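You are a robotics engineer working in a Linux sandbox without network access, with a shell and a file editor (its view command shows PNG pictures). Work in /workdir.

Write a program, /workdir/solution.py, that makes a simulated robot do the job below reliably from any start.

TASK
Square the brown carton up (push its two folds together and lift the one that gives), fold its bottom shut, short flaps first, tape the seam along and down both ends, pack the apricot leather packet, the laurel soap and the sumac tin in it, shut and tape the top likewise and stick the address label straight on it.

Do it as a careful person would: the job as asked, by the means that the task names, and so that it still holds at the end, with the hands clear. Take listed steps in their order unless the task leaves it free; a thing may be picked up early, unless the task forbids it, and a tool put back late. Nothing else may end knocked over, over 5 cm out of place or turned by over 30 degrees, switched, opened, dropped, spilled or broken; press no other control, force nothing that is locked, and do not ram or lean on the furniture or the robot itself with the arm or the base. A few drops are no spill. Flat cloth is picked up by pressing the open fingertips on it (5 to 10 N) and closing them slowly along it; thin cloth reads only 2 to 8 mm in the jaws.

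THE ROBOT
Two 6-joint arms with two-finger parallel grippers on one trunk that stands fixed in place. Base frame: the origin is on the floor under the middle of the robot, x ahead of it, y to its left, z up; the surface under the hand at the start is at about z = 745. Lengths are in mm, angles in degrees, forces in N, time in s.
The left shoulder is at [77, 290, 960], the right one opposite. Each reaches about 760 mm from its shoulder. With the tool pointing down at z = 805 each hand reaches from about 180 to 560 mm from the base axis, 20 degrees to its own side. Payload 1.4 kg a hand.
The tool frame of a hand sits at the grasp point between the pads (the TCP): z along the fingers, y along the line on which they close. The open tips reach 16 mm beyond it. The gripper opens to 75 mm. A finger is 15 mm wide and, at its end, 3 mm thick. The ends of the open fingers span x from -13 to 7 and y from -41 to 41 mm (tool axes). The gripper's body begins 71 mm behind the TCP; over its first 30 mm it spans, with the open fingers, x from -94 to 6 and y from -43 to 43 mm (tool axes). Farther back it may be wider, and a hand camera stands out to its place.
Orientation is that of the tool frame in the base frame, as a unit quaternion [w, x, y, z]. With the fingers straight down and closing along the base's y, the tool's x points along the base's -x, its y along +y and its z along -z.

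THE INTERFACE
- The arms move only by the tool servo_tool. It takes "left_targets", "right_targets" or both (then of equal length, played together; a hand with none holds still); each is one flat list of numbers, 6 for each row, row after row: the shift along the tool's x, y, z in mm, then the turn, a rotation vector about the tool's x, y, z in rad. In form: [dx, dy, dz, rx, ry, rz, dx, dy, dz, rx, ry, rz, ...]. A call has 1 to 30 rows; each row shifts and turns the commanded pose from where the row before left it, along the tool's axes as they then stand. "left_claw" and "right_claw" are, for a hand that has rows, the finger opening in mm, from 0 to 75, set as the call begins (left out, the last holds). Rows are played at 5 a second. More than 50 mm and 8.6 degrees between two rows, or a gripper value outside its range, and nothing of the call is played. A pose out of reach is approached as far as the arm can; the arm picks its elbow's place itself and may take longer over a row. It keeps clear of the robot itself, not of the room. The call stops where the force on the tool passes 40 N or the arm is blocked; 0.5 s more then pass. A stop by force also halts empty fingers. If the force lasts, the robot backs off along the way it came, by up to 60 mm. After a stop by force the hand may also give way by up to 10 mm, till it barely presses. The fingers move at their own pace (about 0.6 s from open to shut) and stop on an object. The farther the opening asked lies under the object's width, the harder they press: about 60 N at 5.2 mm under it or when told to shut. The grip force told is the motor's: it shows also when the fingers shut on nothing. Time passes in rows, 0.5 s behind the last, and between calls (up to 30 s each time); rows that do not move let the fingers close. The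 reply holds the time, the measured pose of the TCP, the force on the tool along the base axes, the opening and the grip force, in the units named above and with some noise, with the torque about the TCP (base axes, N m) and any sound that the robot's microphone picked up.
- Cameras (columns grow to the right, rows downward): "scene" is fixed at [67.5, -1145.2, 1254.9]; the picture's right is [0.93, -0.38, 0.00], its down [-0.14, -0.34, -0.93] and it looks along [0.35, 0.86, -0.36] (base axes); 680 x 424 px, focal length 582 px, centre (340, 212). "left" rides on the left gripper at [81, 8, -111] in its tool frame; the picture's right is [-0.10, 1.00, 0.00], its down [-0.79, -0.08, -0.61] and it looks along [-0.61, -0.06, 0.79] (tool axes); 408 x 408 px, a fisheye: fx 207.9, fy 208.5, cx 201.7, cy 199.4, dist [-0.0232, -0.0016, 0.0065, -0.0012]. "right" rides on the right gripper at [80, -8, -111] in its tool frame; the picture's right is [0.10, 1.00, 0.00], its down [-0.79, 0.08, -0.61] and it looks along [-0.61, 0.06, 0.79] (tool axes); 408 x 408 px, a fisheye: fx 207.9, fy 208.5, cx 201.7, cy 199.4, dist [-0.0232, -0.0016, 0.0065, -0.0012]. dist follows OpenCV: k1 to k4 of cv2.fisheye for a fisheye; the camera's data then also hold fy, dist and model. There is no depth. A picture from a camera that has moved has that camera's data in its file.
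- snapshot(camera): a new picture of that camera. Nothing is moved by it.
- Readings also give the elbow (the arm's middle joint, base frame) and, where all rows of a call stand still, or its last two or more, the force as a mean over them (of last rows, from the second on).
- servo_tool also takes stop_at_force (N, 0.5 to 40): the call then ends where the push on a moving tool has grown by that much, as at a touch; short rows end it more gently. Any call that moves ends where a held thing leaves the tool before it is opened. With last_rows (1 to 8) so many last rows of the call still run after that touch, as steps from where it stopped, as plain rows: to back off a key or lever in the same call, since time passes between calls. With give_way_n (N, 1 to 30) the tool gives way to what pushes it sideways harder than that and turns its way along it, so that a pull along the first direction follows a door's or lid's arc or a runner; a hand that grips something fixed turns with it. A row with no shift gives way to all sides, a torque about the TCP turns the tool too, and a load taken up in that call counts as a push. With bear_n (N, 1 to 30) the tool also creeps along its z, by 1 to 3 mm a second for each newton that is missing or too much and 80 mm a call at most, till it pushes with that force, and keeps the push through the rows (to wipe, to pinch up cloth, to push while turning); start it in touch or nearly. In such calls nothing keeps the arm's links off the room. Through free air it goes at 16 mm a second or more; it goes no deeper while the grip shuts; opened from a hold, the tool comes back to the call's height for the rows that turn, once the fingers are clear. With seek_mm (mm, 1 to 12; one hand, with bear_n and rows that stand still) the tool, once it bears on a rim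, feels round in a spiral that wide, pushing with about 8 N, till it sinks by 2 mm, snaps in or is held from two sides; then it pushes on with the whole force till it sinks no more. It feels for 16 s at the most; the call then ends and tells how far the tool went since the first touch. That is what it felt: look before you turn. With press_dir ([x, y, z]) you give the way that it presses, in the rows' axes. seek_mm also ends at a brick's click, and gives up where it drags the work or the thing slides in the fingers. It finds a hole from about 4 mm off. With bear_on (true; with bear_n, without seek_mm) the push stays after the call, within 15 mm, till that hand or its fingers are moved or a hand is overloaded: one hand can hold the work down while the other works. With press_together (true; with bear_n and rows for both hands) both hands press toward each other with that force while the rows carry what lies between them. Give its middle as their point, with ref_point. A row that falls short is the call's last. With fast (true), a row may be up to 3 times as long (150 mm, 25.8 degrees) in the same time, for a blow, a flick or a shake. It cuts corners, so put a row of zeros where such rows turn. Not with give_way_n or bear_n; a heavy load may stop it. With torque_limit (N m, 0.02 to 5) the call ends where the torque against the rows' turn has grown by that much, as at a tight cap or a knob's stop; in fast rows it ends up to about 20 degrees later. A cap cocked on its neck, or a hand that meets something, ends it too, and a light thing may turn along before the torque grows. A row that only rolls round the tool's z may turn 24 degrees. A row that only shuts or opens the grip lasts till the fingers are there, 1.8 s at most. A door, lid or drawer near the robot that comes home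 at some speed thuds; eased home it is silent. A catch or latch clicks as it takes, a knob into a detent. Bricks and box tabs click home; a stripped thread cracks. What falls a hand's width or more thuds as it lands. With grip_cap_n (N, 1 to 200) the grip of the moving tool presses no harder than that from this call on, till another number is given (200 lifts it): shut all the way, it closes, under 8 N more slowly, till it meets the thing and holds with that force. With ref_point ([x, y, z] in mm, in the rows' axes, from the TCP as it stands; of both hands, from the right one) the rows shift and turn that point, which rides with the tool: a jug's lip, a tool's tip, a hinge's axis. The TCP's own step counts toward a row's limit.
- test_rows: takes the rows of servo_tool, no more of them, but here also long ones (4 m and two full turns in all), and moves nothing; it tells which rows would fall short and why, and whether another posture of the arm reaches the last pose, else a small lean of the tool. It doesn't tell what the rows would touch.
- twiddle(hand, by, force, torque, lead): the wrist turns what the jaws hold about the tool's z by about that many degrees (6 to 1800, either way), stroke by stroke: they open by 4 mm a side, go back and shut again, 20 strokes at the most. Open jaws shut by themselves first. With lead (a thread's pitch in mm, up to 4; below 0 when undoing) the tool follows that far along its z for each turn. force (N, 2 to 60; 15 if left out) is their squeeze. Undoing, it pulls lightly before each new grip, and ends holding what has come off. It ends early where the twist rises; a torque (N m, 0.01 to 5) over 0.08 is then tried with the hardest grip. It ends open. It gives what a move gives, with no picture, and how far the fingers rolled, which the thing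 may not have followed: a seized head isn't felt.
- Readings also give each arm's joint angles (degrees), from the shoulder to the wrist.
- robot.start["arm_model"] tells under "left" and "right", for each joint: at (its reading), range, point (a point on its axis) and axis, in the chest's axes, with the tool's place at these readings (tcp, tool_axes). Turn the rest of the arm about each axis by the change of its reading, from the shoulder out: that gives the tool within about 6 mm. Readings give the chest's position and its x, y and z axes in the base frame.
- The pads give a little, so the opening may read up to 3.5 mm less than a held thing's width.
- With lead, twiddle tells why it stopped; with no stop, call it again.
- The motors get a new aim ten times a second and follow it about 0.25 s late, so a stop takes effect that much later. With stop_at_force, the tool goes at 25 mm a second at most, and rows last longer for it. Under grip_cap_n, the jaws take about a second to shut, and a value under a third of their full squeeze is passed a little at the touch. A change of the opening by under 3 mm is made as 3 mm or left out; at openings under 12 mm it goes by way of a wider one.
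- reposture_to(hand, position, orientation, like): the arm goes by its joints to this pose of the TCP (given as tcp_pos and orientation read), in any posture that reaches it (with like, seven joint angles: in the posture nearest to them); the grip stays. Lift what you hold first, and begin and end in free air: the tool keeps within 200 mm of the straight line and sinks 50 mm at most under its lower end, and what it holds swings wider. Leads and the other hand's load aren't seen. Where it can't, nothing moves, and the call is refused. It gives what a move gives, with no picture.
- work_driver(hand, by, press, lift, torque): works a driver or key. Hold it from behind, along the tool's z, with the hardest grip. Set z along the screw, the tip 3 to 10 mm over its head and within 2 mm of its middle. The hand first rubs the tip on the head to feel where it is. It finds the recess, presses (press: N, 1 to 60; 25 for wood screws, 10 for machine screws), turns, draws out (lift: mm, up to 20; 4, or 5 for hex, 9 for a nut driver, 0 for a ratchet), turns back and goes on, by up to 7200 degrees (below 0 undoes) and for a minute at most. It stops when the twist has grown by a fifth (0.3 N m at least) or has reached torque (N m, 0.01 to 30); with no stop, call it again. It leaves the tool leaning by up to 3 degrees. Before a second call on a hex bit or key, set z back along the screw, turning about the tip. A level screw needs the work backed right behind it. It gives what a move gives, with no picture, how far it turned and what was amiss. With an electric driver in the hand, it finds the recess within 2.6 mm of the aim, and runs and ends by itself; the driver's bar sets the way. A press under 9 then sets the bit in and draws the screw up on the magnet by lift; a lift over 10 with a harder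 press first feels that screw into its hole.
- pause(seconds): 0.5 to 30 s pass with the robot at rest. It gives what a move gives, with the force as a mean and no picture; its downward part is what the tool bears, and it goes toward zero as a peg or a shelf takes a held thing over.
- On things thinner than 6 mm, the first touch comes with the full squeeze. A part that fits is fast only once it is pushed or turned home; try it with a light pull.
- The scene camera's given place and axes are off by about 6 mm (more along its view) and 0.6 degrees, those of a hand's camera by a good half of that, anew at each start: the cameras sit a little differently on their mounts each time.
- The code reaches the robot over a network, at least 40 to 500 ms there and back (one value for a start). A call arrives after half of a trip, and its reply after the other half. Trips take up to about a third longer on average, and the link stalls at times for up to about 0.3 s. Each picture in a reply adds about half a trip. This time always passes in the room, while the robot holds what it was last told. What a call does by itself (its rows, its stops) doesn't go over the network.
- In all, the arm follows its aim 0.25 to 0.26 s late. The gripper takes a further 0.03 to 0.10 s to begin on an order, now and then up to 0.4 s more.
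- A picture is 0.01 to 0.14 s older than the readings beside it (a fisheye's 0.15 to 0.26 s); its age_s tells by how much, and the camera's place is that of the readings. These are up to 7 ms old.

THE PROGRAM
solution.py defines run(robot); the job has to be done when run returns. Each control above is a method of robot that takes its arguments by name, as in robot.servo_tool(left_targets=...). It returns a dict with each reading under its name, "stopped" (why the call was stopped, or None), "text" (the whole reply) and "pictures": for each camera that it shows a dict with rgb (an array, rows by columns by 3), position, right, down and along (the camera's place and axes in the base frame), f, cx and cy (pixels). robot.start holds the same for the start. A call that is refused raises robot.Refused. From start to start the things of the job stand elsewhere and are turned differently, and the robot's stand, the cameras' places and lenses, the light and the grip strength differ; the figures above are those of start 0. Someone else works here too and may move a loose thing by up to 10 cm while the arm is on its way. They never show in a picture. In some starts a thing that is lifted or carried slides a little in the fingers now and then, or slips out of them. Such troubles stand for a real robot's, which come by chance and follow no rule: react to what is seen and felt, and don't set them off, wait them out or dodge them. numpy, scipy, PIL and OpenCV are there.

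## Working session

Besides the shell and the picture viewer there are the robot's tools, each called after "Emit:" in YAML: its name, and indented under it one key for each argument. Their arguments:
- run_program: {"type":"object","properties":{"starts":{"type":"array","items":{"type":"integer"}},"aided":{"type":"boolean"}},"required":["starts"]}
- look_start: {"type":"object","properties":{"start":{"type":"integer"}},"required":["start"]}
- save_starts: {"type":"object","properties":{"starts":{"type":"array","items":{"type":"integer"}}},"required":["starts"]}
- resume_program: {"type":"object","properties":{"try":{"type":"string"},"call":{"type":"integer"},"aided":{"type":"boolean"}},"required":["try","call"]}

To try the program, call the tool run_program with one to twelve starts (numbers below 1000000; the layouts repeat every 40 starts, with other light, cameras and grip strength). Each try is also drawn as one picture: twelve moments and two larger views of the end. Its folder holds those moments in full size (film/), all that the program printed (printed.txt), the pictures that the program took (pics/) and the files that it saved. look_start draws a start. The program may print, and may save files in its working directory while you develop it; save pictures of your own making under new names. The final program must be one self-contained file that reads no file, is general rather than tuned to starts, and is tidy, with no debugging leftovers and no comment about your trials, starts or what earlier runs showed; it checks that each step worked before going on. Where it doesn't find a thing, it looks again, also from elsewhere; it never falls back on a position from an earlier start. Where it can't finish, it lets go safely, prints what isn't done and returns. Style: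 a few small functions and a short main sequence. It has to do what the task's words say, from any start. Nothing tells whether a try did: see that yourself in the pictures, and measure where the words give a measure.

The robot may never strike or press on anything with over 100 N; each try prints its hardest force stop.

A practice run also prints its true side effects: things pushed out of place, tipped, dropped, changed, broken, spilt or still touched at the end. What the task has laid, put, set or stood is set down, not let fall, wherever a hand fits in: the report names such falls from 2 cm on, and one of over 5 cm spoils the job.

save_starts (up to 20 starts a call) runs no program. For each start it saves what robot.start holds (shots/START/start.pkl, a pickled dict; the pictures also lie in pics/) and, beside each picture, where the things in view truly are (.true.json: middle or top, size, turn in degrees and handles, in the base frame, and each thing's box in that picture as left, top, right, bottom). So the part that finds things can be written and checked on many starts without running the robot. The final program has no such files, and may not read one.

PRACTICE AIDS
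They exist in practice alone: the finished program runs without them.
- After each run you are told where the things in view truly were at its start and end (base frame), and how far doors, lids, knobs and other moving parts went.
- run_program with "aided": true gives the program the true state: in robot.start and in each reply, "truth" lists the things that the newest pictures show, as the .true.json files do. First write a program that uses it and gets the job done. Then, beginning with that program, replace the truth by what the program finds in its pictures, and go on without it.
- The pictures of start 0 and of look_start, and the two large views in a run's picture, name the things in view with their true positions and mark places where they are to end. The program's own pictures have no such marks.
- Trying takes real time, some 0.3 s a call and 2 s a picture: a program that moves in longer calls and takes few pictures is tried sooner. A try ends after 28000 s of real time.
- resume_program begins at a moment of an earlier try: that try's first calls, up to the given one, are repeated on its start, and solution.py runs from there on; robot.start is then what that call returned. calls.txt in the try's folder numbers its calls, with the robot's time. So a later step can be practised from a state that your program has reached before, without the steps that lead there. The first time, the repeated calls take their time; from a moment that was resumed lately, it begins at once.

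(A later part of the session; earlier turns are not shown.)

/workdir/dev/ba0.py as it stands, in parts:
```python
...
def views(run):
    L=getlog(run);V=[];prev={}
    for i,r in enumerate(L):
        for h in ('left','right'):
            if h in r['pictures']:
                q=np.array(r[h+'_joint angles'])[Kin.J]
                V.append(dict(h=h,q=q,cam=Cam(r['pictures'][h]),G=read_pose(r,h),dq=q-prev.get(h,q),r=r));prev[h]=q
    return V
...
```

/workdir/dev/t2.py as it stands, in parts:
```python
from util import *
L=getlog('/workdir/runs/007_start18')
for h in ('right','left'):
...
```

```bash
mkdir -p /workdir/src; cd /workdir; cat > src/a_core.py <<'E'
"""Erects a flat carton, tapes its bottom, packs it, tapes its top and labels it."""
import cv2
import numpy as np
from scipy.optimize import least_squares
from scipy.spatial.transform import Rotation

SIDES = ("left", "right")
TABLE = 745.0
UP = np.array([0.0, 0.0, 1.0])
DOWN = np.diag([-1.0, 1.0, -1.0])


class Trouble(Exception):
    """A step did not work and could not be put right."""


# ---------------------------------------------------------------- geometry

def unit(v):
    v = np.asarray(v, float)
    return v / np.linalg.norm(v)


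def turn(axis, degrees):
    return cv2.Rodrigues(unit(axis) * np.radians(degrees))[0]


def rx(degrees):
    return turn([1, 0, 0], degrees)


def ry(degrees):
    return turn([0, 1, 0], degrees)


def rz(degrees):
    return turn([0, 0, 1], degrees)


def pose(p=(0, 0, 0), R=np.eye(3)):
    T = np.eye(4)
    T[:3, :3], T[:3, 3] = R, p
    return T


def inv(T):
    return pose(-T[:3, :3].T @ T[:3, 3], T[:3, :3].T)


def at(T, points):
    return np.asarray(points, float) @ T[:3, :3].T + T[:3, 3]


def shifted(T, by):
    return pose(T[:3, 3] + by, T[:3, :3])


def rotvec(R):
    return Rotation.from_matrix(R).as_rotvec()


def nudged(T, x):
    """T turned by x[:3] (degrees) and shifted by x[3:], both in its own axes."""
    return T @ pose(x[3:6], cv2.Rodrigues(np.radians(x[:3]))[0])


def blend(A, B, s):
    spin = cv2.Rodrigues(s * rotvec(A[:3, :3].T @ B[:3, :3]))[0]
    return pose(A[:3, 3] + s * (B[:3, 3] - A[:3, 3]), A[:3, :3] @ spin)


def gap(A, B):
    """Distance (mm) and angle (degrees) between two poses."""
    return np.linalg.norm(A[:3, 3] - B[:3, 3]), np.degrees(np.linalg.norm(rotvec(A[:3, :3].T @ B[:3, :3])))


def axes(z, x):
    """The rotation with this z axis, and its x axis as near to x as can be."""
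    z = unit(z)
    x = unit(np.asarray(x, float) - z * np.dot(z, x))
    return np.column_stack([x, np.cross(z, x), z])


def heading(v):
    return np.degrees(np.arctan2(v[1], v[0]))


def wrap(degrees, period=360):
    return (degrees + period / 2) % period - period / 2


# ---------------------------------------------------------------- arms

class Arm:
    """Kinematics of one arm, with the difference between its motors and its links."""

    JOINTS = [0, 1, 3, 4, 5, 6]
    FLEX = np.array([0, 0.058, 0.06, 0.37, 0.66, 0])  # degrees per N m
    PLAY = np.array([0, 0, 0, 0.09, 0.08, 0])

    def __init__(self, start, side):
        model = start["arm_model"][side]
        self.side = side
        self.zero, self.range, self.point, self.axis = (
            np.array(model[key], float)[self.JOINTS] for key in ("at", "range", "point", "axis"))
        self.axis /= np.linalg.norm(self.axis, axis=1, keepdims=True)
        self.tool = pose(model["tcp"], axes(model["tool_axes"][2], model["tool_axes"][0]))
        self.chest = pose(start["chest position"], axes(start["chest axes"][2], start["chest axes"][0]))
        self.offset = np.zeros(6)
        self.mount = np.zeros(6)
        self.reread(start)

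    def chain(self, q):
        """The tool's pose, and a point and the direction of every joint's axis."""
        T, points, dirs = self.chest, np.empty((6, 3)), np.empty((6, 3))
        for i, angle in enumerate(np.radians(q - self.zero)):
            points[i], dirs[i] = T[:3, :3] @ self.point[i] + T[:3, 3], T[:3, :3] @ self.axis[i]
            R = cv2.Rodrigues(self.axis[i] * angle)[0]
            T = T @ pose(self.point[i] - R @ self.point[i], R)
        return T @ self.tool, points, dirs

    def fk(self, q):
        return self.chain(q)[0]

    def ik(self, T, q):
        """Joint angles for the pose, starting from q, and by how much they miss it."""
        low, high = (self.range + self.offset[:, None] + [2.5, -2.5]).T
        for _ in range(40):
            F, points, dirs = self.chain(q)
            miss = np.r_[T[:3, 3] - F[:3, 3], 200 * cv2.Rodrigues(T[:3, :3] @ F[:3, :3].T)[0].ravel()]
            if np.linalg.norm(miss) < 0.1:
                break
            J = np.vstack([np.cross(dirs, F[:3, 3] - points).T, 200 * dirs.T])
            step = np.degrees(np.linalg.solve(J.T @ J + 20 * np.eye(6), J.T @ miss))
            q, before = np.clip(q + step * min(1, 25 / np.abs(step).max()), low, high), q
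            if np.abs(q - before).max() < 0.003:
                break
        return q, np.linalg.norm(miss)

    def sag(self, q):
        """How far the links bend under their own weight, in degrees at each joint."""
        F, p, dirs = self.chain(q)
        centres = np.array([(p[1] + p[2]) / 2, (p[2] + p[3]) / 2, p[4], p[5], at(F, [-44, 0, -100])])
        weights = np.outer([1.5, 1.0, 0.45, 0.4, 0.6], -9.81e-3 * UP)
        torque = np.array([np.cross(centres[max(j - 1, 0):] - p[j], weights[max(j - 1, 0):]).sum(0) @ dirs[j]
                           for j in range(6)])
        return self.FLEX * torque + self.PLAY * np.tanh(torque / 0.08)

    def read(self, reply):
        w, x, y, z = reply[self.side + "_orientation"]
        self.told = pose(reply[self.side + "_tcp_pos"], Rotation.from_quat([x, y, z, w]).as_matrix())
        self.motors = np.array(reply[self.side + "_joint angles"], float)[self.JOINTS]
        self.force = np.array(reply.get(self.side + "_mean force", reply[self.side + "_wrist_force"]), float)
        self.width = reply[self.side + "_grip_width"]

    def reread(self, reply):
        """Takes the measured pose as the commanded one, as the robot does after a stop."""
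        self.read(reply)
        self.sent = self.told
        self.rebase()

    def rebase(self):
        self.q = self.motors + self.offset + self.sag(self.motors)
        self.goal = self.true()

    def true(self):
        """Where the tool really is."""
        q = self.motors
        return self.fk(q + self.offset + self.sag(q)) @ inv(self.fk(q)) @ self.told

    def order(self, q):
        """The pose to command so that the links take the angles q."""
        return self.fk(q - self.offset - self.sag(q))


class Robot:
    """Moves the hands through true poses."""

    def __init__(self, robot):
        self.robot = robot
        self.arm = {side: Arm(robot.start, side) for side in SIDES}
        self.reply = robot.start

    def move(self, left=None, right=None, speed=150, spin=38, hold=0, **options):
        """Moves along straight lines through the poses; tells whether it got to the end."""
        ways = {s: w if isinstance(w, list) else [w] for s, w in zip(SIDES, (left, right)) if w is not None}
        now = {s: self.arm[s].goal for s in ways}
        rows = {s: [] for s in ways}
        for i in range(max(map(len, ways.values()))):
            to = {s: w[min(i, len(w) - 1)] for s, w in ways.items()}
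            n = int(np.ceil(max(5 * max(np.divide(gap(now[s], to[s]), (speed, spin))) for s in ways) - 0.01)) or 1
            for s in ways:
                rows[s] += [blend(now[s], to[s], (k + 1) / n) for k in range(n)]
            now = to
        return self.play({s: self.solve(s, r + r[-1:] * hold) for s, r in rows.items()}, options)

    def solve(self, side, poses):
        arm, rows = self.arm[side], []
        q = arm.q
        for T in poses:
            q, miss = arm.ik(T, q)
            if miss > 12:
                raise Trouble(f"the {side} hand cannot reach {T[:3, 3].round()}")
            rows.append(q)
        return rows

    def swing(self, left=None, right=None, hold=0, **options):
        """Moves through free air by the joints, to poses or to joint angles."""
        ends = {s: self.posture(s, w) if np.ndim(w) == 2 else np.array(w, float)
                for s, w in zip(SIDES, (left, right)) if w is not None}
        n = int(max(np.abs(q - self.arm[s].q).max() for s, q in ends.items()) / 8) + 1
        return self.play({s: list(np.linspace(self.arm[s].q, q, n + 1)[1:]) + [q] * hold for s, q in ends.items()},
                         options)

    def posture(self, side, T):
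        arm = self.arm[side]
        for seed in (arm.q, *([20, 10, 90, 50, 90, roll] for roll in (0.0, 90.0, -90.0))):
            q, miss = arm.ik(T, np.array(seed))
            if miss < 3:
                return q
        raise Trouble(f"the {side} hand cannot reach {T[:3, 3].round()}")

    def play(self, rows, options):
        """Sends rows of joint angles, split into steps and calls that the servo accepts."""
        steps = {s: [] for s in rows}
        last = {s: (self.arm[s].q, self.arm[s].sent) for s in rows}
        for row in zip(*rows.values()):
            ends = {s: (q, self.arm[s].order(q)) for s, q in zip(rows, row)}
            n = int(max(max(np.divide(gap(last[s][1], ends[s][1]), (46, 8))) for s in rows)) + 1
            for s in rows:
                between = np.linspace(last[s][0], ends[s][0], n + 1)[1:-1]
                steps[s] += [(q, self.arm[s].order(q)) for q in between] + [ends[s]]
            last = ends
        count = len(next(iter(steps.values())))
        for first in range(0, count, 30):
            call = dict(options)
            for s in rows:
                arm, call[s + "_targets"] = self.arm[s], []
                for arm.q, T in steps[s][first:first + 30]:
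                    D, arm.sent = inv(arm.sent) @ T, T
                    call[s + "_targets"] += [*map(float, D[:3, 3]), *map(float, rotvec(D[:3, :3]))]
                arm.goal = arm.fk(arm.q)
            if not self.take(self.robot.servo_tool(**call), rows):
                return False
        return True

    def take(self, reply, moved):
        self.reply = reply
        cut_short = bool(reply["stopped"]) or "out of reach" in reply["text"]
        for side, arm in self.arm.items():
            (arm.reread if cut_short and side in moved else arm.read)(reply)
        return not cut_short

    def grip(self, side, width, rows=4, **options):
        self.move(**{side: self.arm[side].goal, side + "_claw": float(width)}, hold=rows - 1, **options)
        return self.arm[side].width

    def settle(self, side, T, within=1.5):
        """Moves to the pose in free air and makes up for the joints' friction."""
        arm = self.arm[side]
        self.move(**{side: T})
        for _ in range(2):
            off, tilt = gap(arm.true(), T)
            if off > within or tilt > 1:
                self.move(**{side: arm.goal @ inv(arm.true()) @ T})

    def look(self, name):
        picture = self.robot.snapshot(camera=name)["pictures"][name]
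        return View(picture, self.arm.get(name))


# ---------------------------------------------------------------- cameras

class View:
    """A picture with its camera; a hand's camera follows the arm's calibration."""

    def __init__(self, picture, arm=None):
        self.rgb = np.ascontiguousarray(picture["rgb"])
        self.f = np.array([picture["f"], picture.get("fy", picture["f"])])
        self.c = np.array([picture["cx"], picture["cy"]])
        self.k = np.r_[picture["dist"][::-1], 1] if picture.get("model") == "fisheye" else None
        self.T = pose(picture["position"], axes(picture["along"], picture["right"]))
        self.arm = arm
        if arm:
            self.q, self.opening = arm.motors + arm.sag(arm.motors), arm.width
            self.on_tool = inv(arm.fk(arm.motors)) @ self.T
            self.place()

    def place(self):
        self.hand = self.arm.fk(self.q + self.arm.offset)
        self.T = nudged(self.hand @ self.on_tool, self.arm.mount)

    def pixels(self, points):
        X = (np.asarray(points, float) - self.T[:3, 3]) @ self.T[:3, :3]
        if self.k is None:
            return X[..., :2] / np.maximum(X[..., 2:], 1e-3) * self.f + self.c
        r = np.linalg.norm(X[..., :2], axis=-1, keepdims=True) + 1e-9
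        angle = np.minimum(np.arctan2(r, X[..., 2:]), 1.5)
        return X[..., :2] / r * angle * np.polyval(self.k, angle ** 2) * self.f + self.c

    def bearings(self, uv):
        """Unit rays in the camera's own axes."""
        m = (np.asarray(uv, float) - self.c) / self.f
        r = np.linalg.norm(m, axis=-1, keepdims=True) + 1e-9
        angle = np.arctan(r) if self.k is None else r
        for _ in range(0 if self.k is None else 5):
            angle = r / np.polyval(self.k, angle ** 2)
        return np.concatenate([m / r * np.sin(angle), np.cos(angle)], -1)

    def on_level(self, uv, z):
        ray = self.bearings(uv) @ self.T[:3, :3].T
        return self.T[:3, 3] + ray * (z - self.T[2, 3]) / np.minimum(ray[..., 2:], -1e-3)

    def clear(self):
        """1 where the picture shows the room rather than the hand or the lens's rim."""
        mask = np.ones(self.rgb.shape[:2], np.uint8)
        if self.arm:
            rows, cols = np.indices(mask.shape)
            mask[np.hypot(cols - self.c[0], rows - self.c[1]) > 212] = 0
            y = self.opening / 2
            parts = [[(x, s * w, z) for x, z, thick in ((9, 18, 6), (-15, 18, 6), (10, -66, 34), (-96, -66, 30))
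                      for w in (y - 3, y + thick)] for s in (-1, 1)]
            parts.append([(x, w, z) for x in (12, -96) for w in (-48, 48) for z in (-60, -100)])
            parts.append([(x, w, z) for x in (-6, -80) for w in (-34, 34) for z in (-90, -200)])
            for corners in map(np.array, parts):
                cloud = np.linspace(corners[:, None], corners[None], 5).reshape(-1, 3)
                cv2.fillConvexPoly(mask, cv2.convexHull(self.pixels(at(self.hand, cloud)).astype(np.int32)), 0)
        return mask


# ---------------------------------------------------------------- calibration

def matched_rays(views):
    """Features seen in two views: the views' indices and the ray in each."""
    sift, found = cv2.SIFT_create(contrastThreshold=0.012, enable_precise_upscale=True), []
    for view in views:
        mask = cv2.erode(view.clear(), np.ones((9, 9), np.uint8))
        keys, d = sift.detectAndCompute(cv2.cvtColor(view.rgb, cv2.COLOR_RGB2GRAY), mask)
        small = np.array([key.size < 9 for key in keys])
        found.append((view.bearings([key.pt for key in keys])[small], np.sqrt(d / d.sum(1, keepdims=True))[small]))
    out = []
    for i, (a, da) in enumerate(found):
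        for j, (b, db) in enumerate(found[:i]):
            dist = np.sqrt(np.maximum(2 - 2 * da @ db.T, 0))
            k, two = dist.argmin(1), np.partition(dist, 1, axis=1)[:, :2]
            normal = np.cross(unit(views[j].T[:3, 3] - views[i].T[:3, 3]), a @ views[i].T[:3, :3].T)
            good = (two[:, 0] < 0.75 * two[:, 1]) & (dist.argmin(0)[k] == np.arange(len(k)))
            good &= np.abs((normal * (b[k] @ views[j].T[:3, :3].T)).sum(1)) < 0.25
            out += [(i, j, a[m], b[k[m]]) for m in np.flatnonzero(good)]
    return [np.array(column) for column in zip(*out)]


def calibrate(arms, views):
    """Fits the joints' offsets and the cameras' mounts so that the views agree with each other."""
    i, j, a, b = matched_rays(views)
    spread = np.tile([0.6, 0.3, 0.4, 1.5, 1.5, 4, 0.3, 0.3, 0.3, 3, 3, 6], 2)

    def misfit(x):
        for arm, values in zip(arms, (x * spread).reshape(2, 2, 6)):
            arm.offset, arm.mount = values
        for view in views:
            view.place()
        T = np.array([view.T for view in views])
        ra, rb = np.einsum("nij,nj->ni", T[i, :3, :3], a), np.einsum("nij,nj->ni", T[j, :3, :3], b)
        na, nb = (np.cross(T[j, :3, 3] - T[i, :3, 3], r) for r in (ra, rb))
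        return 208 * (na * rb).sum(1) / np.sqrt((na ** 2).sum(1) + (nb ** 2).sum(1))

    x = np.zeros(24)
    for scale in (12, 6, 3, 2, 1, 1, 0.6, 0.6, 0.6):
        r = misfit(x)
        J = np.column_stack([(misfit(x + 1e-3 * e) - r) / 1e-3 for e in np.eye(24)])
        step = np.zeros(24)
        for _ in range(6):
            w = 1 / (1 + ((r + J @ step) / scale) ** 2) / (3 * scale) ** 2
            step = -np.linalg.solve(J.T * w @ J + np.eye(24), J.T * w @ r + x)
        x += step
    agreeing = np.count_nonzero(np.abs(misfit(x)) < 1)
    for arm in arms:
        arm.rebase()
    return agreeing
E
cat > dev/devkit.py <<'E'

# ---- development only
import pickle, os, time
np.set_printoptions(precision=1, suppress=True, linewidth=200)
class Spy:
    """counts calls, logs replies"""
    def __init__(s, robot): s.r = robot; s.start = robot.start; s.n = 0; s.log = []; s.Refused = getattr(robot, 'Refused', Exception)
    def __getattr__(s, name):
        def call(**a):
            r = getattr(s.r, name)(**a); s.n += 1; s.last = r
            s.log.append((s.n, name, {k: v for k, v in r.items() if k != 'pictures'}))
            if r.get('stopped') or 'out of reach' in r['text']: print('  call', s.n, 'STOP', r['stopped'] or [l for l in r['text'].split('\n') if 'reach' in l])
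            for l in r['text'].split('\n'):
                if 'sound' in l or 'heard' in l or 'microphone' in l: print('  call', s.n, l)
            return r
        return call
VIEWS = []
_look = Robot.look
def _spy_look(self, name):
    v = _look(self, name); v.n = self.robot.n; v.name = name; v.truth = self.robot.last.get('truth'); v.hands = {s: a.true() for s, a in self.arm.items()}
    VIEWS.append(v); return v
Robot.look = _spy_look
def view_dict(v):
    d = dict(v.__dict__); d['arm'] = v.arm.side if v.arm else None; return d
def dump(g):
    pickle.dump(dict(views=[view_dict(v) for v in VIEWS], log=g.robot.log, arms={s: a.__dict__ for s, a in g.arm.items()}), open('log.pkl', 'wb'))
def checkpoint(g, name, **state):
    pickle.dump(dict(n=g.robot.n, arms={s: dict(a.__dict__) for s, a in g.arm.items()}, state=state), open(f'ck_{name}.pkl', 'wb'))
    print('checkpoint', name, 'at call', g.robot.n)
def restore(robot, path):
    d = pickle.load(open(path, 'rb')); g = Robot.__new__(Robot); g.robot = Spy(robot); g.robot.n = d['n']; g.reply = robot.start; g.arm = {}
    for s in SIDES:
        g.arm[s] = Arm.__new__(Arm); g.arm[s].__dict__.update(d['arms'][s])
    return g, d['state']
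def tell(g, tag=''):
    out = [tag]
    for s, a in g.arm.items():
        out.append(f"{s[0]} {a.true()[:3,3].round()} e{(a.true()[:3,3]-a.goal[:3,3]).round()} F{a.force.round()} w{a.width}")
    print(g.robot.n, *out)
E
cat > dev/util.py <<'E'
import sys,json,glob,os
for _f in sorted(glob.glob('/workdir/src/[a-y]_*.py')): exec(compile(open(_f).read(),_f,'exec'))
import pickle
np.set_printoptions(precision=1, suppress=True, linewidth=200)
def start(st): return pickle.load(open(f'/workdir/shots/{st%40}/start.pkl','rb'))
def truth(st):
    T={}
    for c in ('scene','left','right'):
        for t in json.load(open(f'/workdir/shots/{st%40}/pics/000_{c}.true.json'))['things']: T[t['name']]=t
    return T
def line(im,v,A,B,f=1,col=(0,255,0)):
    uv=(v.pixels(np.linspace(A,B,20))+.5)*f-.5
    cv2.polylines(im,[np.round(np.clip(uv,-5000,5000)*16).astype(np.int32)],False,col,1,cv2.LINE_AA,4)
def big(v,f): return cv2.resize(v.rgb[:,:,::-1],None,fx=f,fy=f,interpolation=cv2.INTER_CUBIC if f>=1 else cv2.INTER_AREA)
def grid(ims,n):
    h=max(i.shape[0] for i in ims); w=max(i.shape[1] for i in ims)
    ims=[cv2.copyMakeBorder(i,0,h-i.shape[0],0,w-i.shape[1],0) for i in ims]
    while len(ims)%n: ims.append(ims[0]*0)
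    return np.vstack([np.hstack(ims[i:i+n]) for i in range(0,len(ims),n)])
def lastrun(k=-1): return sorted(glob.glob('/workdir/runs/*_start*'),key=lambda s:(int(s.split('/')[-1].split('_')[0]),os.path.getmtime(s)))[k]
def load(d=None):
    d=d or lastrun()
    if not d.startswith('/'): d=glob.glob('/workdir/runs/'+d+'*')[0]
    L=pickle.load(open(d+'/log.pkl','rb'));arms={}
    for s in SIDES: arms[s]=Arm.__new__(Arm);arms[s].__dict__.update(L['arms'][s])
    V=[]
    for x in L['views']:
        v=View.__new__(View);v.__dict__.update(x);v.arm=arms.get(x['arm']);V.append(v)
    return V,arms,L['log']
def label(im,t):
    im=np.ascontiguousarray(im);cv2.putText(im,str(t),(4,16),0,.55,(0,0,0),3);cv2.putText(im,str(t),(4,16),0,.55,(0,255,255),1);return im
def ortho(v,B,x0,x1,y0,y1,z,res=.5,step=20):
    X,Y=np.meshgrid(np.arange(x0,x1,res),np.arange(y1,y0,-res))
    im=cv2.remap(np.ascontiguousarray(v.rgb[:,:,::-1]),v.pixels(at(B,np.dstack([X,Y,X*0+z]))).astype(np.float32),None,cv2.INTER_CUBIC)
    for x in range(int(np.ceil(x0/step))*step,x1,step):
        for y in range(int(np.ceil(y0/step))*step,y1,step): cv2.circle(im,(int((x-x0)/res),int((y1-y)/res)),2 if x%100==0 and y%100==0 else 1,(255,255,0),-1)
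        cv2.putText(im,str(x),(int((x-x0)/res)-10,10),0,.35,(255,255,255))
    for y in range(int(np.ceil(y0/step))*step,y1,step): cv2.putText(im,str(y),(0,int((y1-y)/res)+4),0,.35,(255,255,255))
    return im
def save(im,n='a'): cv2.imwrite(f'/workdir/v/{n}.png',im)
E
cat > dev/mk.sh <<'E'
#!/bin/bash
# mk.sh exp.py : solution.py = src + devkit + experiment
cd /workdir; cat src/[a-y]_*.py dev/devkit.py "$@" > solution.py
E
chmod +x dev/mk.sh
cat > dev/dry.py <<'E'
"""Dry run: kinematic stand-in for the robot, to catch unreachable poses."""
import sys,pickle,json,numpy as np,os
from scipy.spatial.transform import Rotation as Rot
ns={}; exec(compile(open('/workdir/solution.py').read(),'solution','exec'),ns)
ns['calibrate']=lambda a,v:9999
class Fake:
    def __init__(s,st):
        s.start=pickle.load(open(f'/workdir/shots/{st%40}/start.pkl','rb')); s.r=dict(s.start)
        s.K={h:ns['Arm'](s.start,h) for h in ('left','right')}
        s.T={h:s.K[h].told for h in s.K}; s.q={h:s.K[h].zero.copy() for h in s.K}
    def servo_tool(s,**a):
        r=dict(s.r,pictures={},text='')
        for h in s.K:
            for row in np.reshape(a.get(h+'_targets',[]),(-1,6)):
                assert np.linalg.norm(row[:3])<50 and np.linalg.norm(row[3:])<np.radians(8.6),row
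                s.T[h]=s.T[h]@ns['pose'](row[:3],Rot.from_rotvec(row[3:]).as_matrix())
                s.q[h],e=s.K[h].ik(s.T[h],s.q[h])
                if e>6: print('DRY: short',h,s.T[h][:3,3],s.q[h],round(e))
            x,y,z,w=Rot.from_matrix(s.T[h][:3,:3]).as_quat()
            r[h+'_tcp_pos']=s.T[h][:3,3].copy(); r[h+'_orientation']=[w,x,y,z]; r[h+'_joint angles']=np.insert(s.q[h],2,0)
        s.r=r; return r
    def snapshot(s,camera): return dict(pictures={camera:s.start['pictures'][camera]},text='',stopped=None)
    def pause(s,seconds): return s.r
f=Fake(int(sys.argv[1]))
_r=ns['restore']
def restore(robot,path):
    g,st=_r(robot,path)
    for h,a in g.arm.items(): f.T[h]=a.sent;f.q[h]=a.motors
    return g,st
ns['restore']=restore
os.chdir('/tmp'); ns['run'](f)
E
cd dev; python3 - <<'E'
from util import *
A=Arm(start(18),'right')
for p,R in (([330,-330,960],DOWN),([470,-300,950],rz(-75)@DOWN),([440,-290,950],rz(105)@DOWN),([400,-130,940],ry(-15)@DOWN),([300,-140,930],rx(40)@rz(30)@DOWN),([430,-330,930],rx(-35)@ry(-10)@rz(-30)@DOWN),([470,-200,1000],ry(-55)@DOWN),([420,-150,950],ry(-35)@rz(-75)@DOWN),([440,-220,950],ry(-35)@rz(105)@DOWN)):
    q,e=A.ik(pose(p,R),np.array([20,10,90,50,90,0.]));F,P,_=A.chain(q);print(q,round(e),'cam',at(F,[80,-8,-111]),'wrist',P[3])
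E
```

```text
[-5.5  9.7 98.7 71.7 90.  -5.5] 0 cam [ 250.  -337.9 1071. ] wrist [ 374.  -329.9 1200.3]
[-5.8 35.1 65.4 79.5 90.  69.2] 0 cam [ 441.5 -224.8 1061. ] wrist [ 481.3 -342.5 1190.3]
[  8.1  22.4  84.4  73.1  90.  -96.9] 0 cam [ 468.4 -365.2 1061. ] wrist [ 428.6 -247.3 1190.3]
[26.6 20.3 88.9 57.4 96.6 25.8] 0 cam [ 294.  -138.  1026.5] wrist [ 384.1 -137.7 1184. ]
[ 14.1   2.8 119.4  46.3  51.4 -11.8] 0 cam [ 234.7 -247.3  984.9] wrist [ 323.8 -233.6 1144. ]
[  7.5  23.5  90.9  58.6 125.6  32. ] 0 cam [ 338.6 -247.5  990.2] wrist [ 429.7 -251.5 1155.7]
[ 18.5  -2.5 117.3  11.6 105.   10.8] 0 cam [ 333.2 -208.   998.1] wrist [ 302.5 -218.8 1175.4]
[ 21.4  -1.9 121.6  27.2 102.1  92.8] 0 cam [ 333.   -74.8 1024.6] wrist [ 296.2 -207.3 1154.7]
[ 24.    0.7 122.   24.7 103.5 -85. ] 0 cam [ 399.6 -295.2 1057.2] wrist [ 298.9 -193.5 1142. ]
```

```bash
cd /workdir; cat > src/b_survey.py <<'E'


SURVEY = [[0, 9, 99, 72, 90, 0], [2, 33, 68, 78, 90, 80], [10, 23, 91, 58, 125, 32], [20, -3, 117, 14, 105, 11],
          [38, 22, 88, 58, 97, 38], [36, 14, 96, 52, 80, -55], [10, 22, 84, 73, 90, -95], [14, 3, 119, 46, 52, -12]]


def survey(bot):
    """Looks over the table from several postures and calibrates the arms on these views."""
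    views = []
    for k in range(len(SURVEY)):
        bot.swing(left=SURVEY[k - 4], right=SURVEY[k], hold=2)
        views += [bot.look(side) for side in SIDES]
    agreeing = calibrate(list(bot.arm.values()), views)
    return views, agreeing
E
cat > dev/e5.py <<'E'
def run(robot):
    g = Robot(Spy(robot)); t = time.time()
    views, n = survey(g); print(n, time.time() - t)
    for a in g.arm.values(): print(np.array2string(np.r_[a.offset, a.mount], precision=2))
    g.look('scene')
    checkpoint(g, 'survey'); dump(g)
E
dev/mk.sh dev/e5.py; python3 dev/dry.py 18
```

```text
9999 0.21077942848205566
[0. 0. 0. 0. 0. 0. 0. 0. 0. 0. 0. 0.]
[0. 0. 0. 0. 0. 0. 0. 0. 0. 0. 0. 0.]
checkpoint survey at call 25
```

Emit:
run_program:
  starts: [18]
  aided: true

```text
start 18: the program ran to its end; ended at 31 s after 25 calls; force stops 0; side effects: none; picture: runs/008_start18/film.png
truly, at the start (base frame, mm): apricot leather packet middle [364.0, 280.0, 760.0], turned -90.0 degrees; brown carton inside top [400.0, 2.0, 823.0], turned -90.0 degrees; laurel soap middle [399.0, -300.0, 766.0], turned -88.0 degrees; sumac tin middle [499.0, -301.0, 763.0], turned -92.0 degrees; address label middle [502.0, 279.0, 825.0], turned -90.0 degrees; brown carton back bottom flap middle [356.0, -148.0, 756.0], turned to 0.0 degrees (shut 90.0, open 0.0); brown carton left bottom flap middle [360.0, 37.0, 753.0], turned to 0.0 degrees (shut 90.0, open 0.0); brown carton right bottom flap middle [360.0, -183.0, 749.0], turned to -0.0 degrees (shut 90.0, open 0.0); brown carton front bottom flap middle [356.0, 2.0, 747.0], turned to 0.0 degrees (shut 90.0, open 0.0); brown carton back wall middle [450.0, -148.0, 756.0], turned to 178.0 degrees (shut 90.0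, open 0.0); brown carton left wall middle [450.0, 37.0, 753.0], turned to 2.0 degrees (shut 90.0, open 0.0); label tray middle [459.0, 279.0, 751.0], turned -90.0 degrees; brown carton left top flap middle [540.0, 37.0, 753.0], turned to 0.0 degrees (shut 90.0, open 0.0); brown carton back top flap middle [544.0, -148.0, 756.0], turned to 0.0 degrees (shut 90.0, open 0.0); brown carton right top flap middle [540.0, -183.0, 749.0], turned to -0.0 degrees (shut 90.0, open 0.0); label feeder middle [535.0, 279.0, 787.0], turned -90.0 degrees
truly, at the end (base frame, mm): brown carton middle [450.0, 2.0, 747.0], turned -90.0 degrees; apricot leather packet middle [364.0, 280.0, 760.0], turned -90.0 degrees; brown carton inside top [400.0, 2.0, 823.0], turned -90.0 degrees; laurel soap middle [399.0, -300.0, 766.0], turned -88.0 degrees; sumac tin middle [499.0, -301.0, 763.0], turned -92.0 degrees; address label middle [502.0, 279.0, 825.0], turned -90.0 degrees; brown carton back bottom flap middle [356.0, -148.0, 756.0], turned to 0.0 degrees (shut 90.0, open 0.0); brown carton right bottom flap middle [360.0, -183.0, 749.0], turned to -0.0 degrees (shut 90.0, open 0.0); brown carton back wall middle [450.0, -148.0, 756.0], turned to 178.0 degrees (shut 90.0, open 0.0); brown carton front bottom flap middle [356.0, 2.0, 747.0], turned to 0.0 degrees (shut 90.0, open 0.0); label feeder middle [535.0, 279.0, 787.0], turned -90.0 degrees; brown carton left bottom flap middle [360.0, 37.0, 753.0], turned to 0.0 degrees (shut 90.0, open 0.0); label tray middle [459.0, 279.0, 751.0], turned -90.0 degrees; brown carton left wall middle [450.0, 37.0, 753.0], turned to 2.0 degrees (shut 90.0, open 0.0); brown carton back top flap middle [544.0, -148.0, 756.0], turned to 0.0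 degrees (shut 90.0, open 0.0); brown carton right top flap middle [540.0, -183.0, 749.0], turned to -0.0 degrees (shut 90.0, open 0.0)
truly, parts that move: brown carton back bottom flap turns from 90 (shut) to 0 (open) degrees: 0 at the start, 0 to 0 on the way, 0 at the end; brown carton left bottom flap turns from 90 (shut) to 0 (open) degrees: 0 at the start, 0 to 0 on the way, 0 at the end; brown carton right bottom flap turns from 90 (shut) to 0 (open) degrees: -0 at the start, -0 to -0 on the way, -0 at the end; brown carton front bottom flap turns from 90 (shut) to 0 (open) degrees: 0 at the start, 0 to 0 on the way, 0 at the end; brown carton back wall turns from 90 (shut) to 0 (open) degrees: 178 at the start, 178 to 178 on the way, 178 at the end; brown carton left wall turns from 90 (shut) to 0 (open) degrees: 2 at the start, 2 to 2 on the way, 2 at the end; brown carton left top flap turns from 90 (shut) to 0 (open) degrees: 0 at the start, 0 to 0 on the way, 0 at the end; brown carton back top flap turns from 90 (shut) to 0 (open) degrees: 0 at the start, 0 to 0 on the way, 0 at the end
1089 33.078596115112305
[  0.55   0.01   0.02   0.82   0.3    5.76  -0.23   0.11  -0.07   3.72   0.05 -10.46]
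[-0.15  0.04  0.33  1.76  2.    3.32 -0.2   0.07  0.13 -2.07  1.37  3.77]
checkpoint survey at call 25
```

```bash
cd /workdir/dev; python3 - <<'E'
from util import *
V,arms,log=load()
ims=[]
for v in V[:16]:
    im=big(v,.9);m=cv2.resize(v.clear(),im.shape[:2]);im[m==0]=im[m==0]//2+np.uint8([60,0,0])
    C=[(319,112,755),(319,-258,757),(581,-258,757),(581,112,755)]
    for i in range(4): line(im,v,C[i],C[i-1],.9)
    ims.append(im[:270])
save(grid(ims,4))
E
```

```text
(no output)
```

View /workdir/v/a.png

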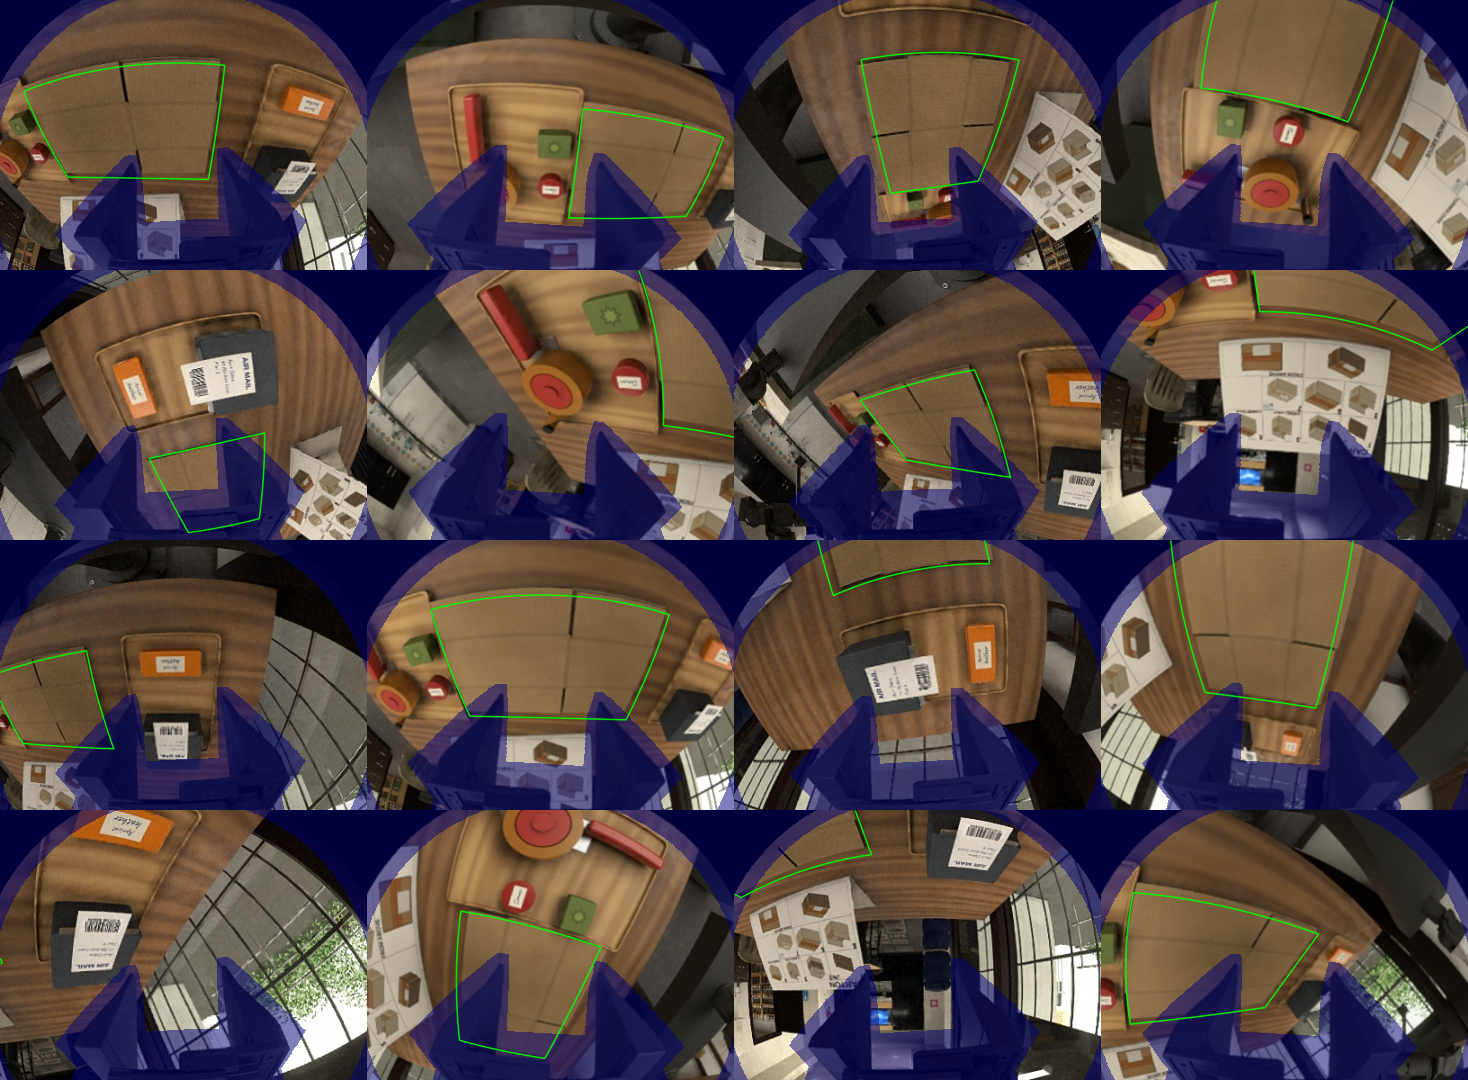

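```bash
cd /workdir/dev; python3 - <<'E'
from util import *
V,arms,log=load()
B=pose([458,-429,0],rz(-2))
ims=[]
for i in (1,3,5,13):
    v=V[i];print((inv(B)@v.T)[:3,3])
    ims.append(ortho(v,B,-170,180,-80,80,803,.45))
import pickle
W,_,_=pickle.load(open('../v/ba18.pkl','rb')) if False else (None,None,None)
save(grid(ims,2))
E
```

```text
[-215.2  115.4 1073.5]
[ -20.7  255.9 1058.1]
[-126.4  188.5  987.3]
[  -5.3   74.8 1066.6]
```

View /workdir/v/a.png

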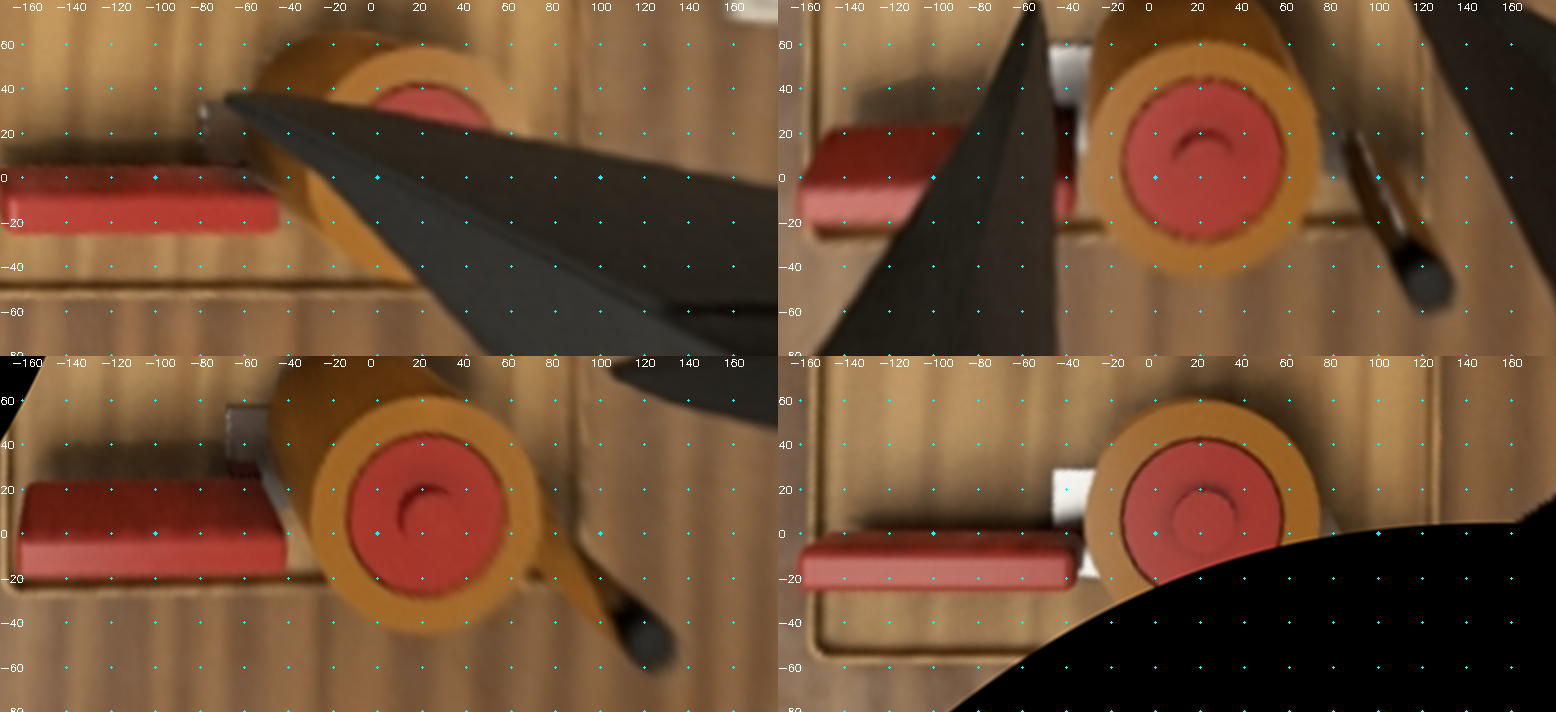

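```bash
cd /workdir
cat >> dev/devkit.py <<'E'
SHORT = {'back bottom flap': 'Bb', 'front bottom flap': 'Fb', 'left bottom flap': 'Lb', 'right bottom flap': 'Rb', 'back top flap': 'Bt', 'front top flap': 'Ft', 'left top flap': 'Lt', 'right top flap': 'Rt', 'left wall': 'L', 'right wall': 'R', 'back wall': 'B'}
KNOWN = {}
def carton_truth(g, tag=''):
    out = []
    for t in g.robot.last.get('truth') or []:
        KNOWN[t['name']] = t
        n = t['name'].replace('brown carton', '').strip()
        if n in SHORT: out.append(f"{SHORT[n]}{t['now']:.0f}")
        elif n == '': out.append(f"C{np.array(t['centre']).astype(int)}y{t['yaw']:.0f}t{t.get('tilt')}")
    print('   ', tag, *sorted(out))
def snap(g, tag='', cams=('scene',)):
    for c in cams: v = g.look(c); v.tag = tag
    tell(g, tag); carton_truth(g)
E
cat >> dev/util.py <<'E'
def sheet(d=None,n=4,crop=(100,60,560,424),f=.8,sel=None,name='a'):
    V,_,_=load(d);ims=[]
    for v in (V if sel is None else V[sel]):
        if v.arm is None: im=v.rgb[crop[1]:crop[3],crop[0]:crop[2],::-1]
        else: im=v.rgb[:crop[3]-crop[1],:,::-1]
        ims.append(label(cv2.resize(im,None,fx=f,fy=f,interpolation=cv2.INTER_AREA if f<1 else cv2.INTER_CUBIC),f"{v.n} {getattr(v,'tag','')}"))
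    save(grid(ims,n),name)
E
cat > dev/e6.py <<'E'
def tip(p, R, y=0.0):
    return pose(np.asarray(p, float) - R @ [-3, y, 16], R)
def run(robot):
    g, st = restore(robot, '/workdir/runs/008_start18/ck_survey.pkl')
    try:
        g.swing(left=pose([330, 280, 930], DOWN), right=tip([450, -150, 800], DOWN))
        g.settle('right', tip([450, -150, 766], DOWN)); tell(g)
        for z in (760, 755, 750, 745):
            g.move(right=tip([450, -150, z], DOWN), speed=30, hold=2); tell(g, z)
        g.move(right=tip([430, -110, 745], DOWN), speed=60); tell(g)
        g.move(right=tip([430, -110, 800], DOWN)); snap(g, 'dragged')
        C = np.array([430, 42, 745.])
        RL = rx(-20) @ DOWN; RR = rx(45) @ DOWN
        g.move(left=tip(C + [0, 125, 60], RL), right=tip(C + [0, -275, 60], RR, -21), left_claw=0, right_claw=40)
        g.settle('left', tip(C + [0, 120, 10], RL)); g.settle('right', tip(C + [0, -272, 10], RR, -21)); tell(g)
        g.move(left=tip(C + [0, 118, -2], RL), right=tip(C + [0, -270, -1], RR, -21), speed=30); snap(g, 'down')
        checkpoint(g, 'folds')
        g.move(right=tip(C + [0, -245, -1], RR, -21), speed=30); snap(g, 'pushed')
        for th in (10, 20, 40, 60):
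            a = np.radians(th)
            g.move(left=tip(C + [0, 116, -2], rx(-20 - th / 4) @ DOWN), right=tip(C + [0, -110 - 135 * np.cos(a) + 2, 135 * np.sin(a) - 8], RR, -21), speed=50); snap(g, th)
    finally: dump(g)
E
dev/mk.sh dev/e6.py; python3 dev/dry.py 18 | grep -v '^ *$' | head -8
```

```text
27  l [330. 280. 930.] e[-0.  0.  0.] F[0. 0. 0.] w75.0 r [ 447. -150.  782.] e[-0. -0. -0.] F[-0. -0. -1.] w75.0
28 760 l [330. 280. 930.] e[-0.  0.  0.] F[0. 0. 0.] w75.0 r [ 447. -150.  776.] e[-0. -0. -0.] F[-0. -0. -1.] w75.0
29 755 l [330. 280. 930.] e[-0.  0.  0.] F[0. 0. 0.] w75.0 r [ 447. -150.  771.] e[-0. -0. -0.] F[-0. -0. -1.] w75.0
30 750 l [330. 280. 930.] e[-0.  0.  0.] F[0. 0. 0.] w75.0 r [ 447. -150.  766.] e[-0. -0. -0.] F[-0. -0. -1.] w75.0
31 745 l [330. 280. 930.] e[-0.  0.  0.] F[0. 0. 0.] w75.0 r [ 447. -150.  761.] e[-0. -0. -0.] F[-0. -0. -1.] w75.0
32  l [330. 280. 930.] e[-0.  0.  0.] F[0. 0. 0.] w75.0 r [ 427. -110.  761.] e[-0. -0. -0.] F[-0. -0. -1.] w75.0
34 dragged l [330. 280. 930.] e[-0.  0.  0.] F[0. 0. 0.] w75.0 r [ 427. -110.  816.] e[-0. -0. -0.] F[-0. -0. -1.] w75.0
37  l [427. 168. 770.] e[-0.  0. -0.] F[0. 0. 0.] w75.0 r [ 427. -226.  781.] e[-0.  0.  0.] F[-0. -0. -1.] w75.0
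```

Emit:
resume_program:
  try: "008_start18"
  call: 25
  aided: true

```text
start 18: the program ran to its end; ended at 59 s after 28 calls; force stops 0; side effects: parcel label feed is still touched; picture: runs/009_start18/film.png
truly, at the start (base frame, mm): apricot leather packet middle [364.0, 280.0, 760.0], turned -90.0 degrees; brown carton inside top [400.0, 2.0, 823.0], turned -90.0 degrees; laurel soap middle [399.0, -300.0, 766.0], turned -88.0 degrees; sumac tin middle [499.0, -301.0, 763.0], turned -92.0 degrees; address label middle [502.0, 279.0, 825.0], turned -90.0 degrees; brown carton back bottom flap middle [356.0, -148.0, 756.0], turned to 0.0 degrees (shut 90.0, open 0.0); brown carton left bottom flap middle [360.0, 37.0, 753.0], turned to 0.0 degrees (shut 90.0, open 0.0); brown carton right bottom flap middle [360.0, -183.0, 749.0], turned to -0.0 degrees (shut 90.0, open 0.0); brown carton front bottom flap middle [356.0, 2.0, 747.0], turned to 0.0 degrees (shut 90.0, open 0.0); brown carton back wall middle [450.0, -148.0, 756.0], turned to 178.0 degrees (shut 90.0, open 0.0); brown carton left wall middle [450.0, 37.0, 753.0], turned to 2.0 degrees (shut 90.0, open 0.0); label tray middle [459.0, 279.0, 751.0], turned -90.0 degrees; brown carton left top flap middle [540.0, 37.0, 753.0], turned to 0.0 degrees (shut 90.0, open 0.0); brown carton back top flap middle [544.0, -148.0, 756.0], turned to 0.0 degrees (shut 90.0, open 0.0); brown carton right top flap middle [540.0, -183.0, 749.0], turned to -0.0 degrees (shut 90.0, open 0.0); label feeder middle [535.0, 279.0, 787.0], turned -90.0 degrees
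truly, at the end (base frame, mm): apricot leather packet middle [364.0, 280.0, 760.0], turned -90.0 degrees; brown carton inside top [396.0, 38.0, 823.0], turned -91.0 degrees; laurel soap middle [399.0, -300.0, 766.0], turned -88.0 degrees; sumac tin middle [499.0, -301.0, 763.0], turned -92.0 degrees; address label middle [503.0, 279.0, 825.0], turned -90.0 degrees; brown carton left wall middle [446.0, 72.0, 753.0], turned to 2.0 degrees (shut 90.0, open 0.0); brown carton back wall middle [443.0, -113.0, 756.0], turned to 178.0 degrees (shut 90.0, open 0.0); label tray middle [459.0, 279.0, 751.0], turned -90.0 degrees; brown carton left bottom flap middle [356.0, 74.0, 753.0], turned to 0.0 degrees (shut 90.0, open 0.0); brown carton right wall middle [442.0, -148.0, 749.0], turned to 2.0 degrees (shut 90.0, open 0.0); brown carton left top flap middle [536.0, 70.0, 753.0], turned to 0.0 degrees (shut 90.0, open 0.0); label feeder middle [536.0, 279.0, 787.0], turned -90.0 degrees; brown carton back bottom flap middle [349.0, -111.0, 756.0], turned to 0.0 degrees (shut 90.0, open 0.0); brown carton right bottom flap middle [352.0, -146.0, 749.0], turned to 0.0 degrees (shut 90.0, open 0.0); brown carton front bottom flap middle [352.0, 39.0, 747.0], turned to 0.0 degrees (shut 90.0, open 0.0); brown carton back top flap middle [536.0, -115.0, 756.0], turned to 0.0 degrees (shut 90.0, open 0.0)
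truly, parts that move: brown carton back bottom flap turns from 90 (shut) to 0 (open) degrees: 0 at the start, 0 to 0 on the way, 0 at the end; brown carton left bottom flap turns from 90 (shut) to 0 (open) degrees: 0 at the start, 0 to 0 on the way, 0 at the end; brown carton right bottom flap turns from 90 (shut) to 0 (open) degrees: -0 at the start, -0 to -0 on the way, 0 at the end; brown carton front bottom flap turns from 90 (shut) to 0 (open) degrees: 0 at the start, 0 to 0 on the way, 0 at the end; brown carton back wall turns from 90 (shut) to 0 (open) degrees: 178 at the start, 178 to 178 on the way, 178 at the end; brown carton left wall turns from 90 (shut) to 0 (open) degrees: 2 at the start, 2 to 2 on the way, 2 at the end; brown carton left top flap turns from 90 (shut) to 0 (open) degrees: 0 at the start, 0 to 0 on the way, 0 at the end; brown carton back top flap turns from 90 (shut) to 0 (open) degrees: 0 at the start, 0 to 0 on the way, 0 at the end
28  l [329. 280. 930.] e[-1.  0. -0.] F[ 0. -2. -0.] w75.0 r [ 446. -150.  781.] e[0. 0. 3.] F[-1. -0.  2.] w75.0
29 760 l [329. 280. 930.] e[-1.  0. -0.] F[-1. -0. -0.] w75.0 r [ 446. -151.  779.] e[-1. -1.  3.] F[-4. -1.  1.] w75.0
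30 755 l [329. 280. 930.] e[-1.  0. -0.] F[-0. -1. -0.] w75.0 r [ 447. -150.  776.] e[-0. -0.  5.] F[-1. -1.  1.] w75.0
31 750 l [329. 280. 930.] e[-1.  0. -0.] F[-0. -0.  0.] w75.0 r [ 448. -149.  770.] e[1. 1. 4.] F[-1. -0.  1.] w75.0
32 745 l [329. 280. 930.] e[-1.  0. -0.] F[-1.  0. -0.] w75.0 r [ 448. -149.  768.] e[1. 1. 7.] F[-0. -1.  3.] w75.0
33  l [329. 280. 930.] e[-1.  0. -0.] F[-0.  0. -0.] w75.0 r [ 435. -116.  769.] e[ 8. -6.  8.] F[-1. -3.  5.] w74.9
35 dragged l [329. 280. 930.] e[-1.  0. -0.] F[ 0. -0.  0.] w75.0 r [ 427. -113.  814.] e[ 0. -3. -2.] F[-1. -0. -2.] w75.0
     B178 Bb0 Bt0 Fb0 L2 Lb0 Lt0 R2 Rb-0 Rt-0
41  l [428. 167. 772.] e[3. 3. 9.] F[-2.  2.  3.] w0.0 r [ 426. -226.  782.] e[ 0. -1.  2.] F[-1.  1. -0.] w40.1
43 down l [428. 168. 771.] e[ 1.  2. 13.] F[-1.  1.  6.] w0.0 r [ 427. -226.  776.] e[-0. -1.  6.] F[-1. -1.  3.] w39.9
     B178 Bb0 Bt0 L2 Lb0 Lt0 R2 Rb0
checkpoint folds at call 43
45 pushed l [428. 168. 771.] e[ 1.  3. 13.] F[-1.  1.  6.] w0.0 r [ 427. -203.  776.] e[ 0. -4.  6.] F[-6.  0.  2.] w40.1
     B178 Bb0 Bt0 Fb0 L2 Lb0 Lt0 R2 Rb0
47 10 l [429. 167. 773.] e[ 2.  3. 15.] F[-1.  1.  8.] w0.0 r [ 427. -196.  786.] e[ 0. -1. -1.] F[ 4. -1. -1.] w40.1
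     B178 Bb0 Bt0 Fb0 L2 Lb0 Lt0 R2 Rb0
49 20 l [429. 165. 776.] e[ 2.  1. 18.] F[-4.  1.  8.] w0.0 r [ 426. -191.  807.] e[-0. -1. -2.] F[ 4. -1. -1.] w40.1
     B178 Bb0 Bt0 L2 Lb0 Lt0 R2 Rb0 Rt0
51 40 l [430. 162. 782.] e[ 3. -4. 25.] F[-2.  1. 12.] w0.0 r [ 427. -165.  847.] e[ 0.  1. -3.] F[ 0. -1. -1.] w40.1
     B178 Bb0 Bt0 L2 Lb0 Lt0 R2 Rb0 Rt0
53 60 l [430. 158. 790.] e[ 3. -9. 33.] F[-7.  0. 14.] w0.0 r [ 427. -131.  878.] e[ 0. -1. -2.] F[-1. -1. -2.] w40.1
     B178 Bb0 Bt0 Fb0 L2 Lb0 Lt0 R2 Rb0
```

```bash
cd /workdir/dev; python3 -c "
from util import *
sheet()"
```

```text
(no output)
```

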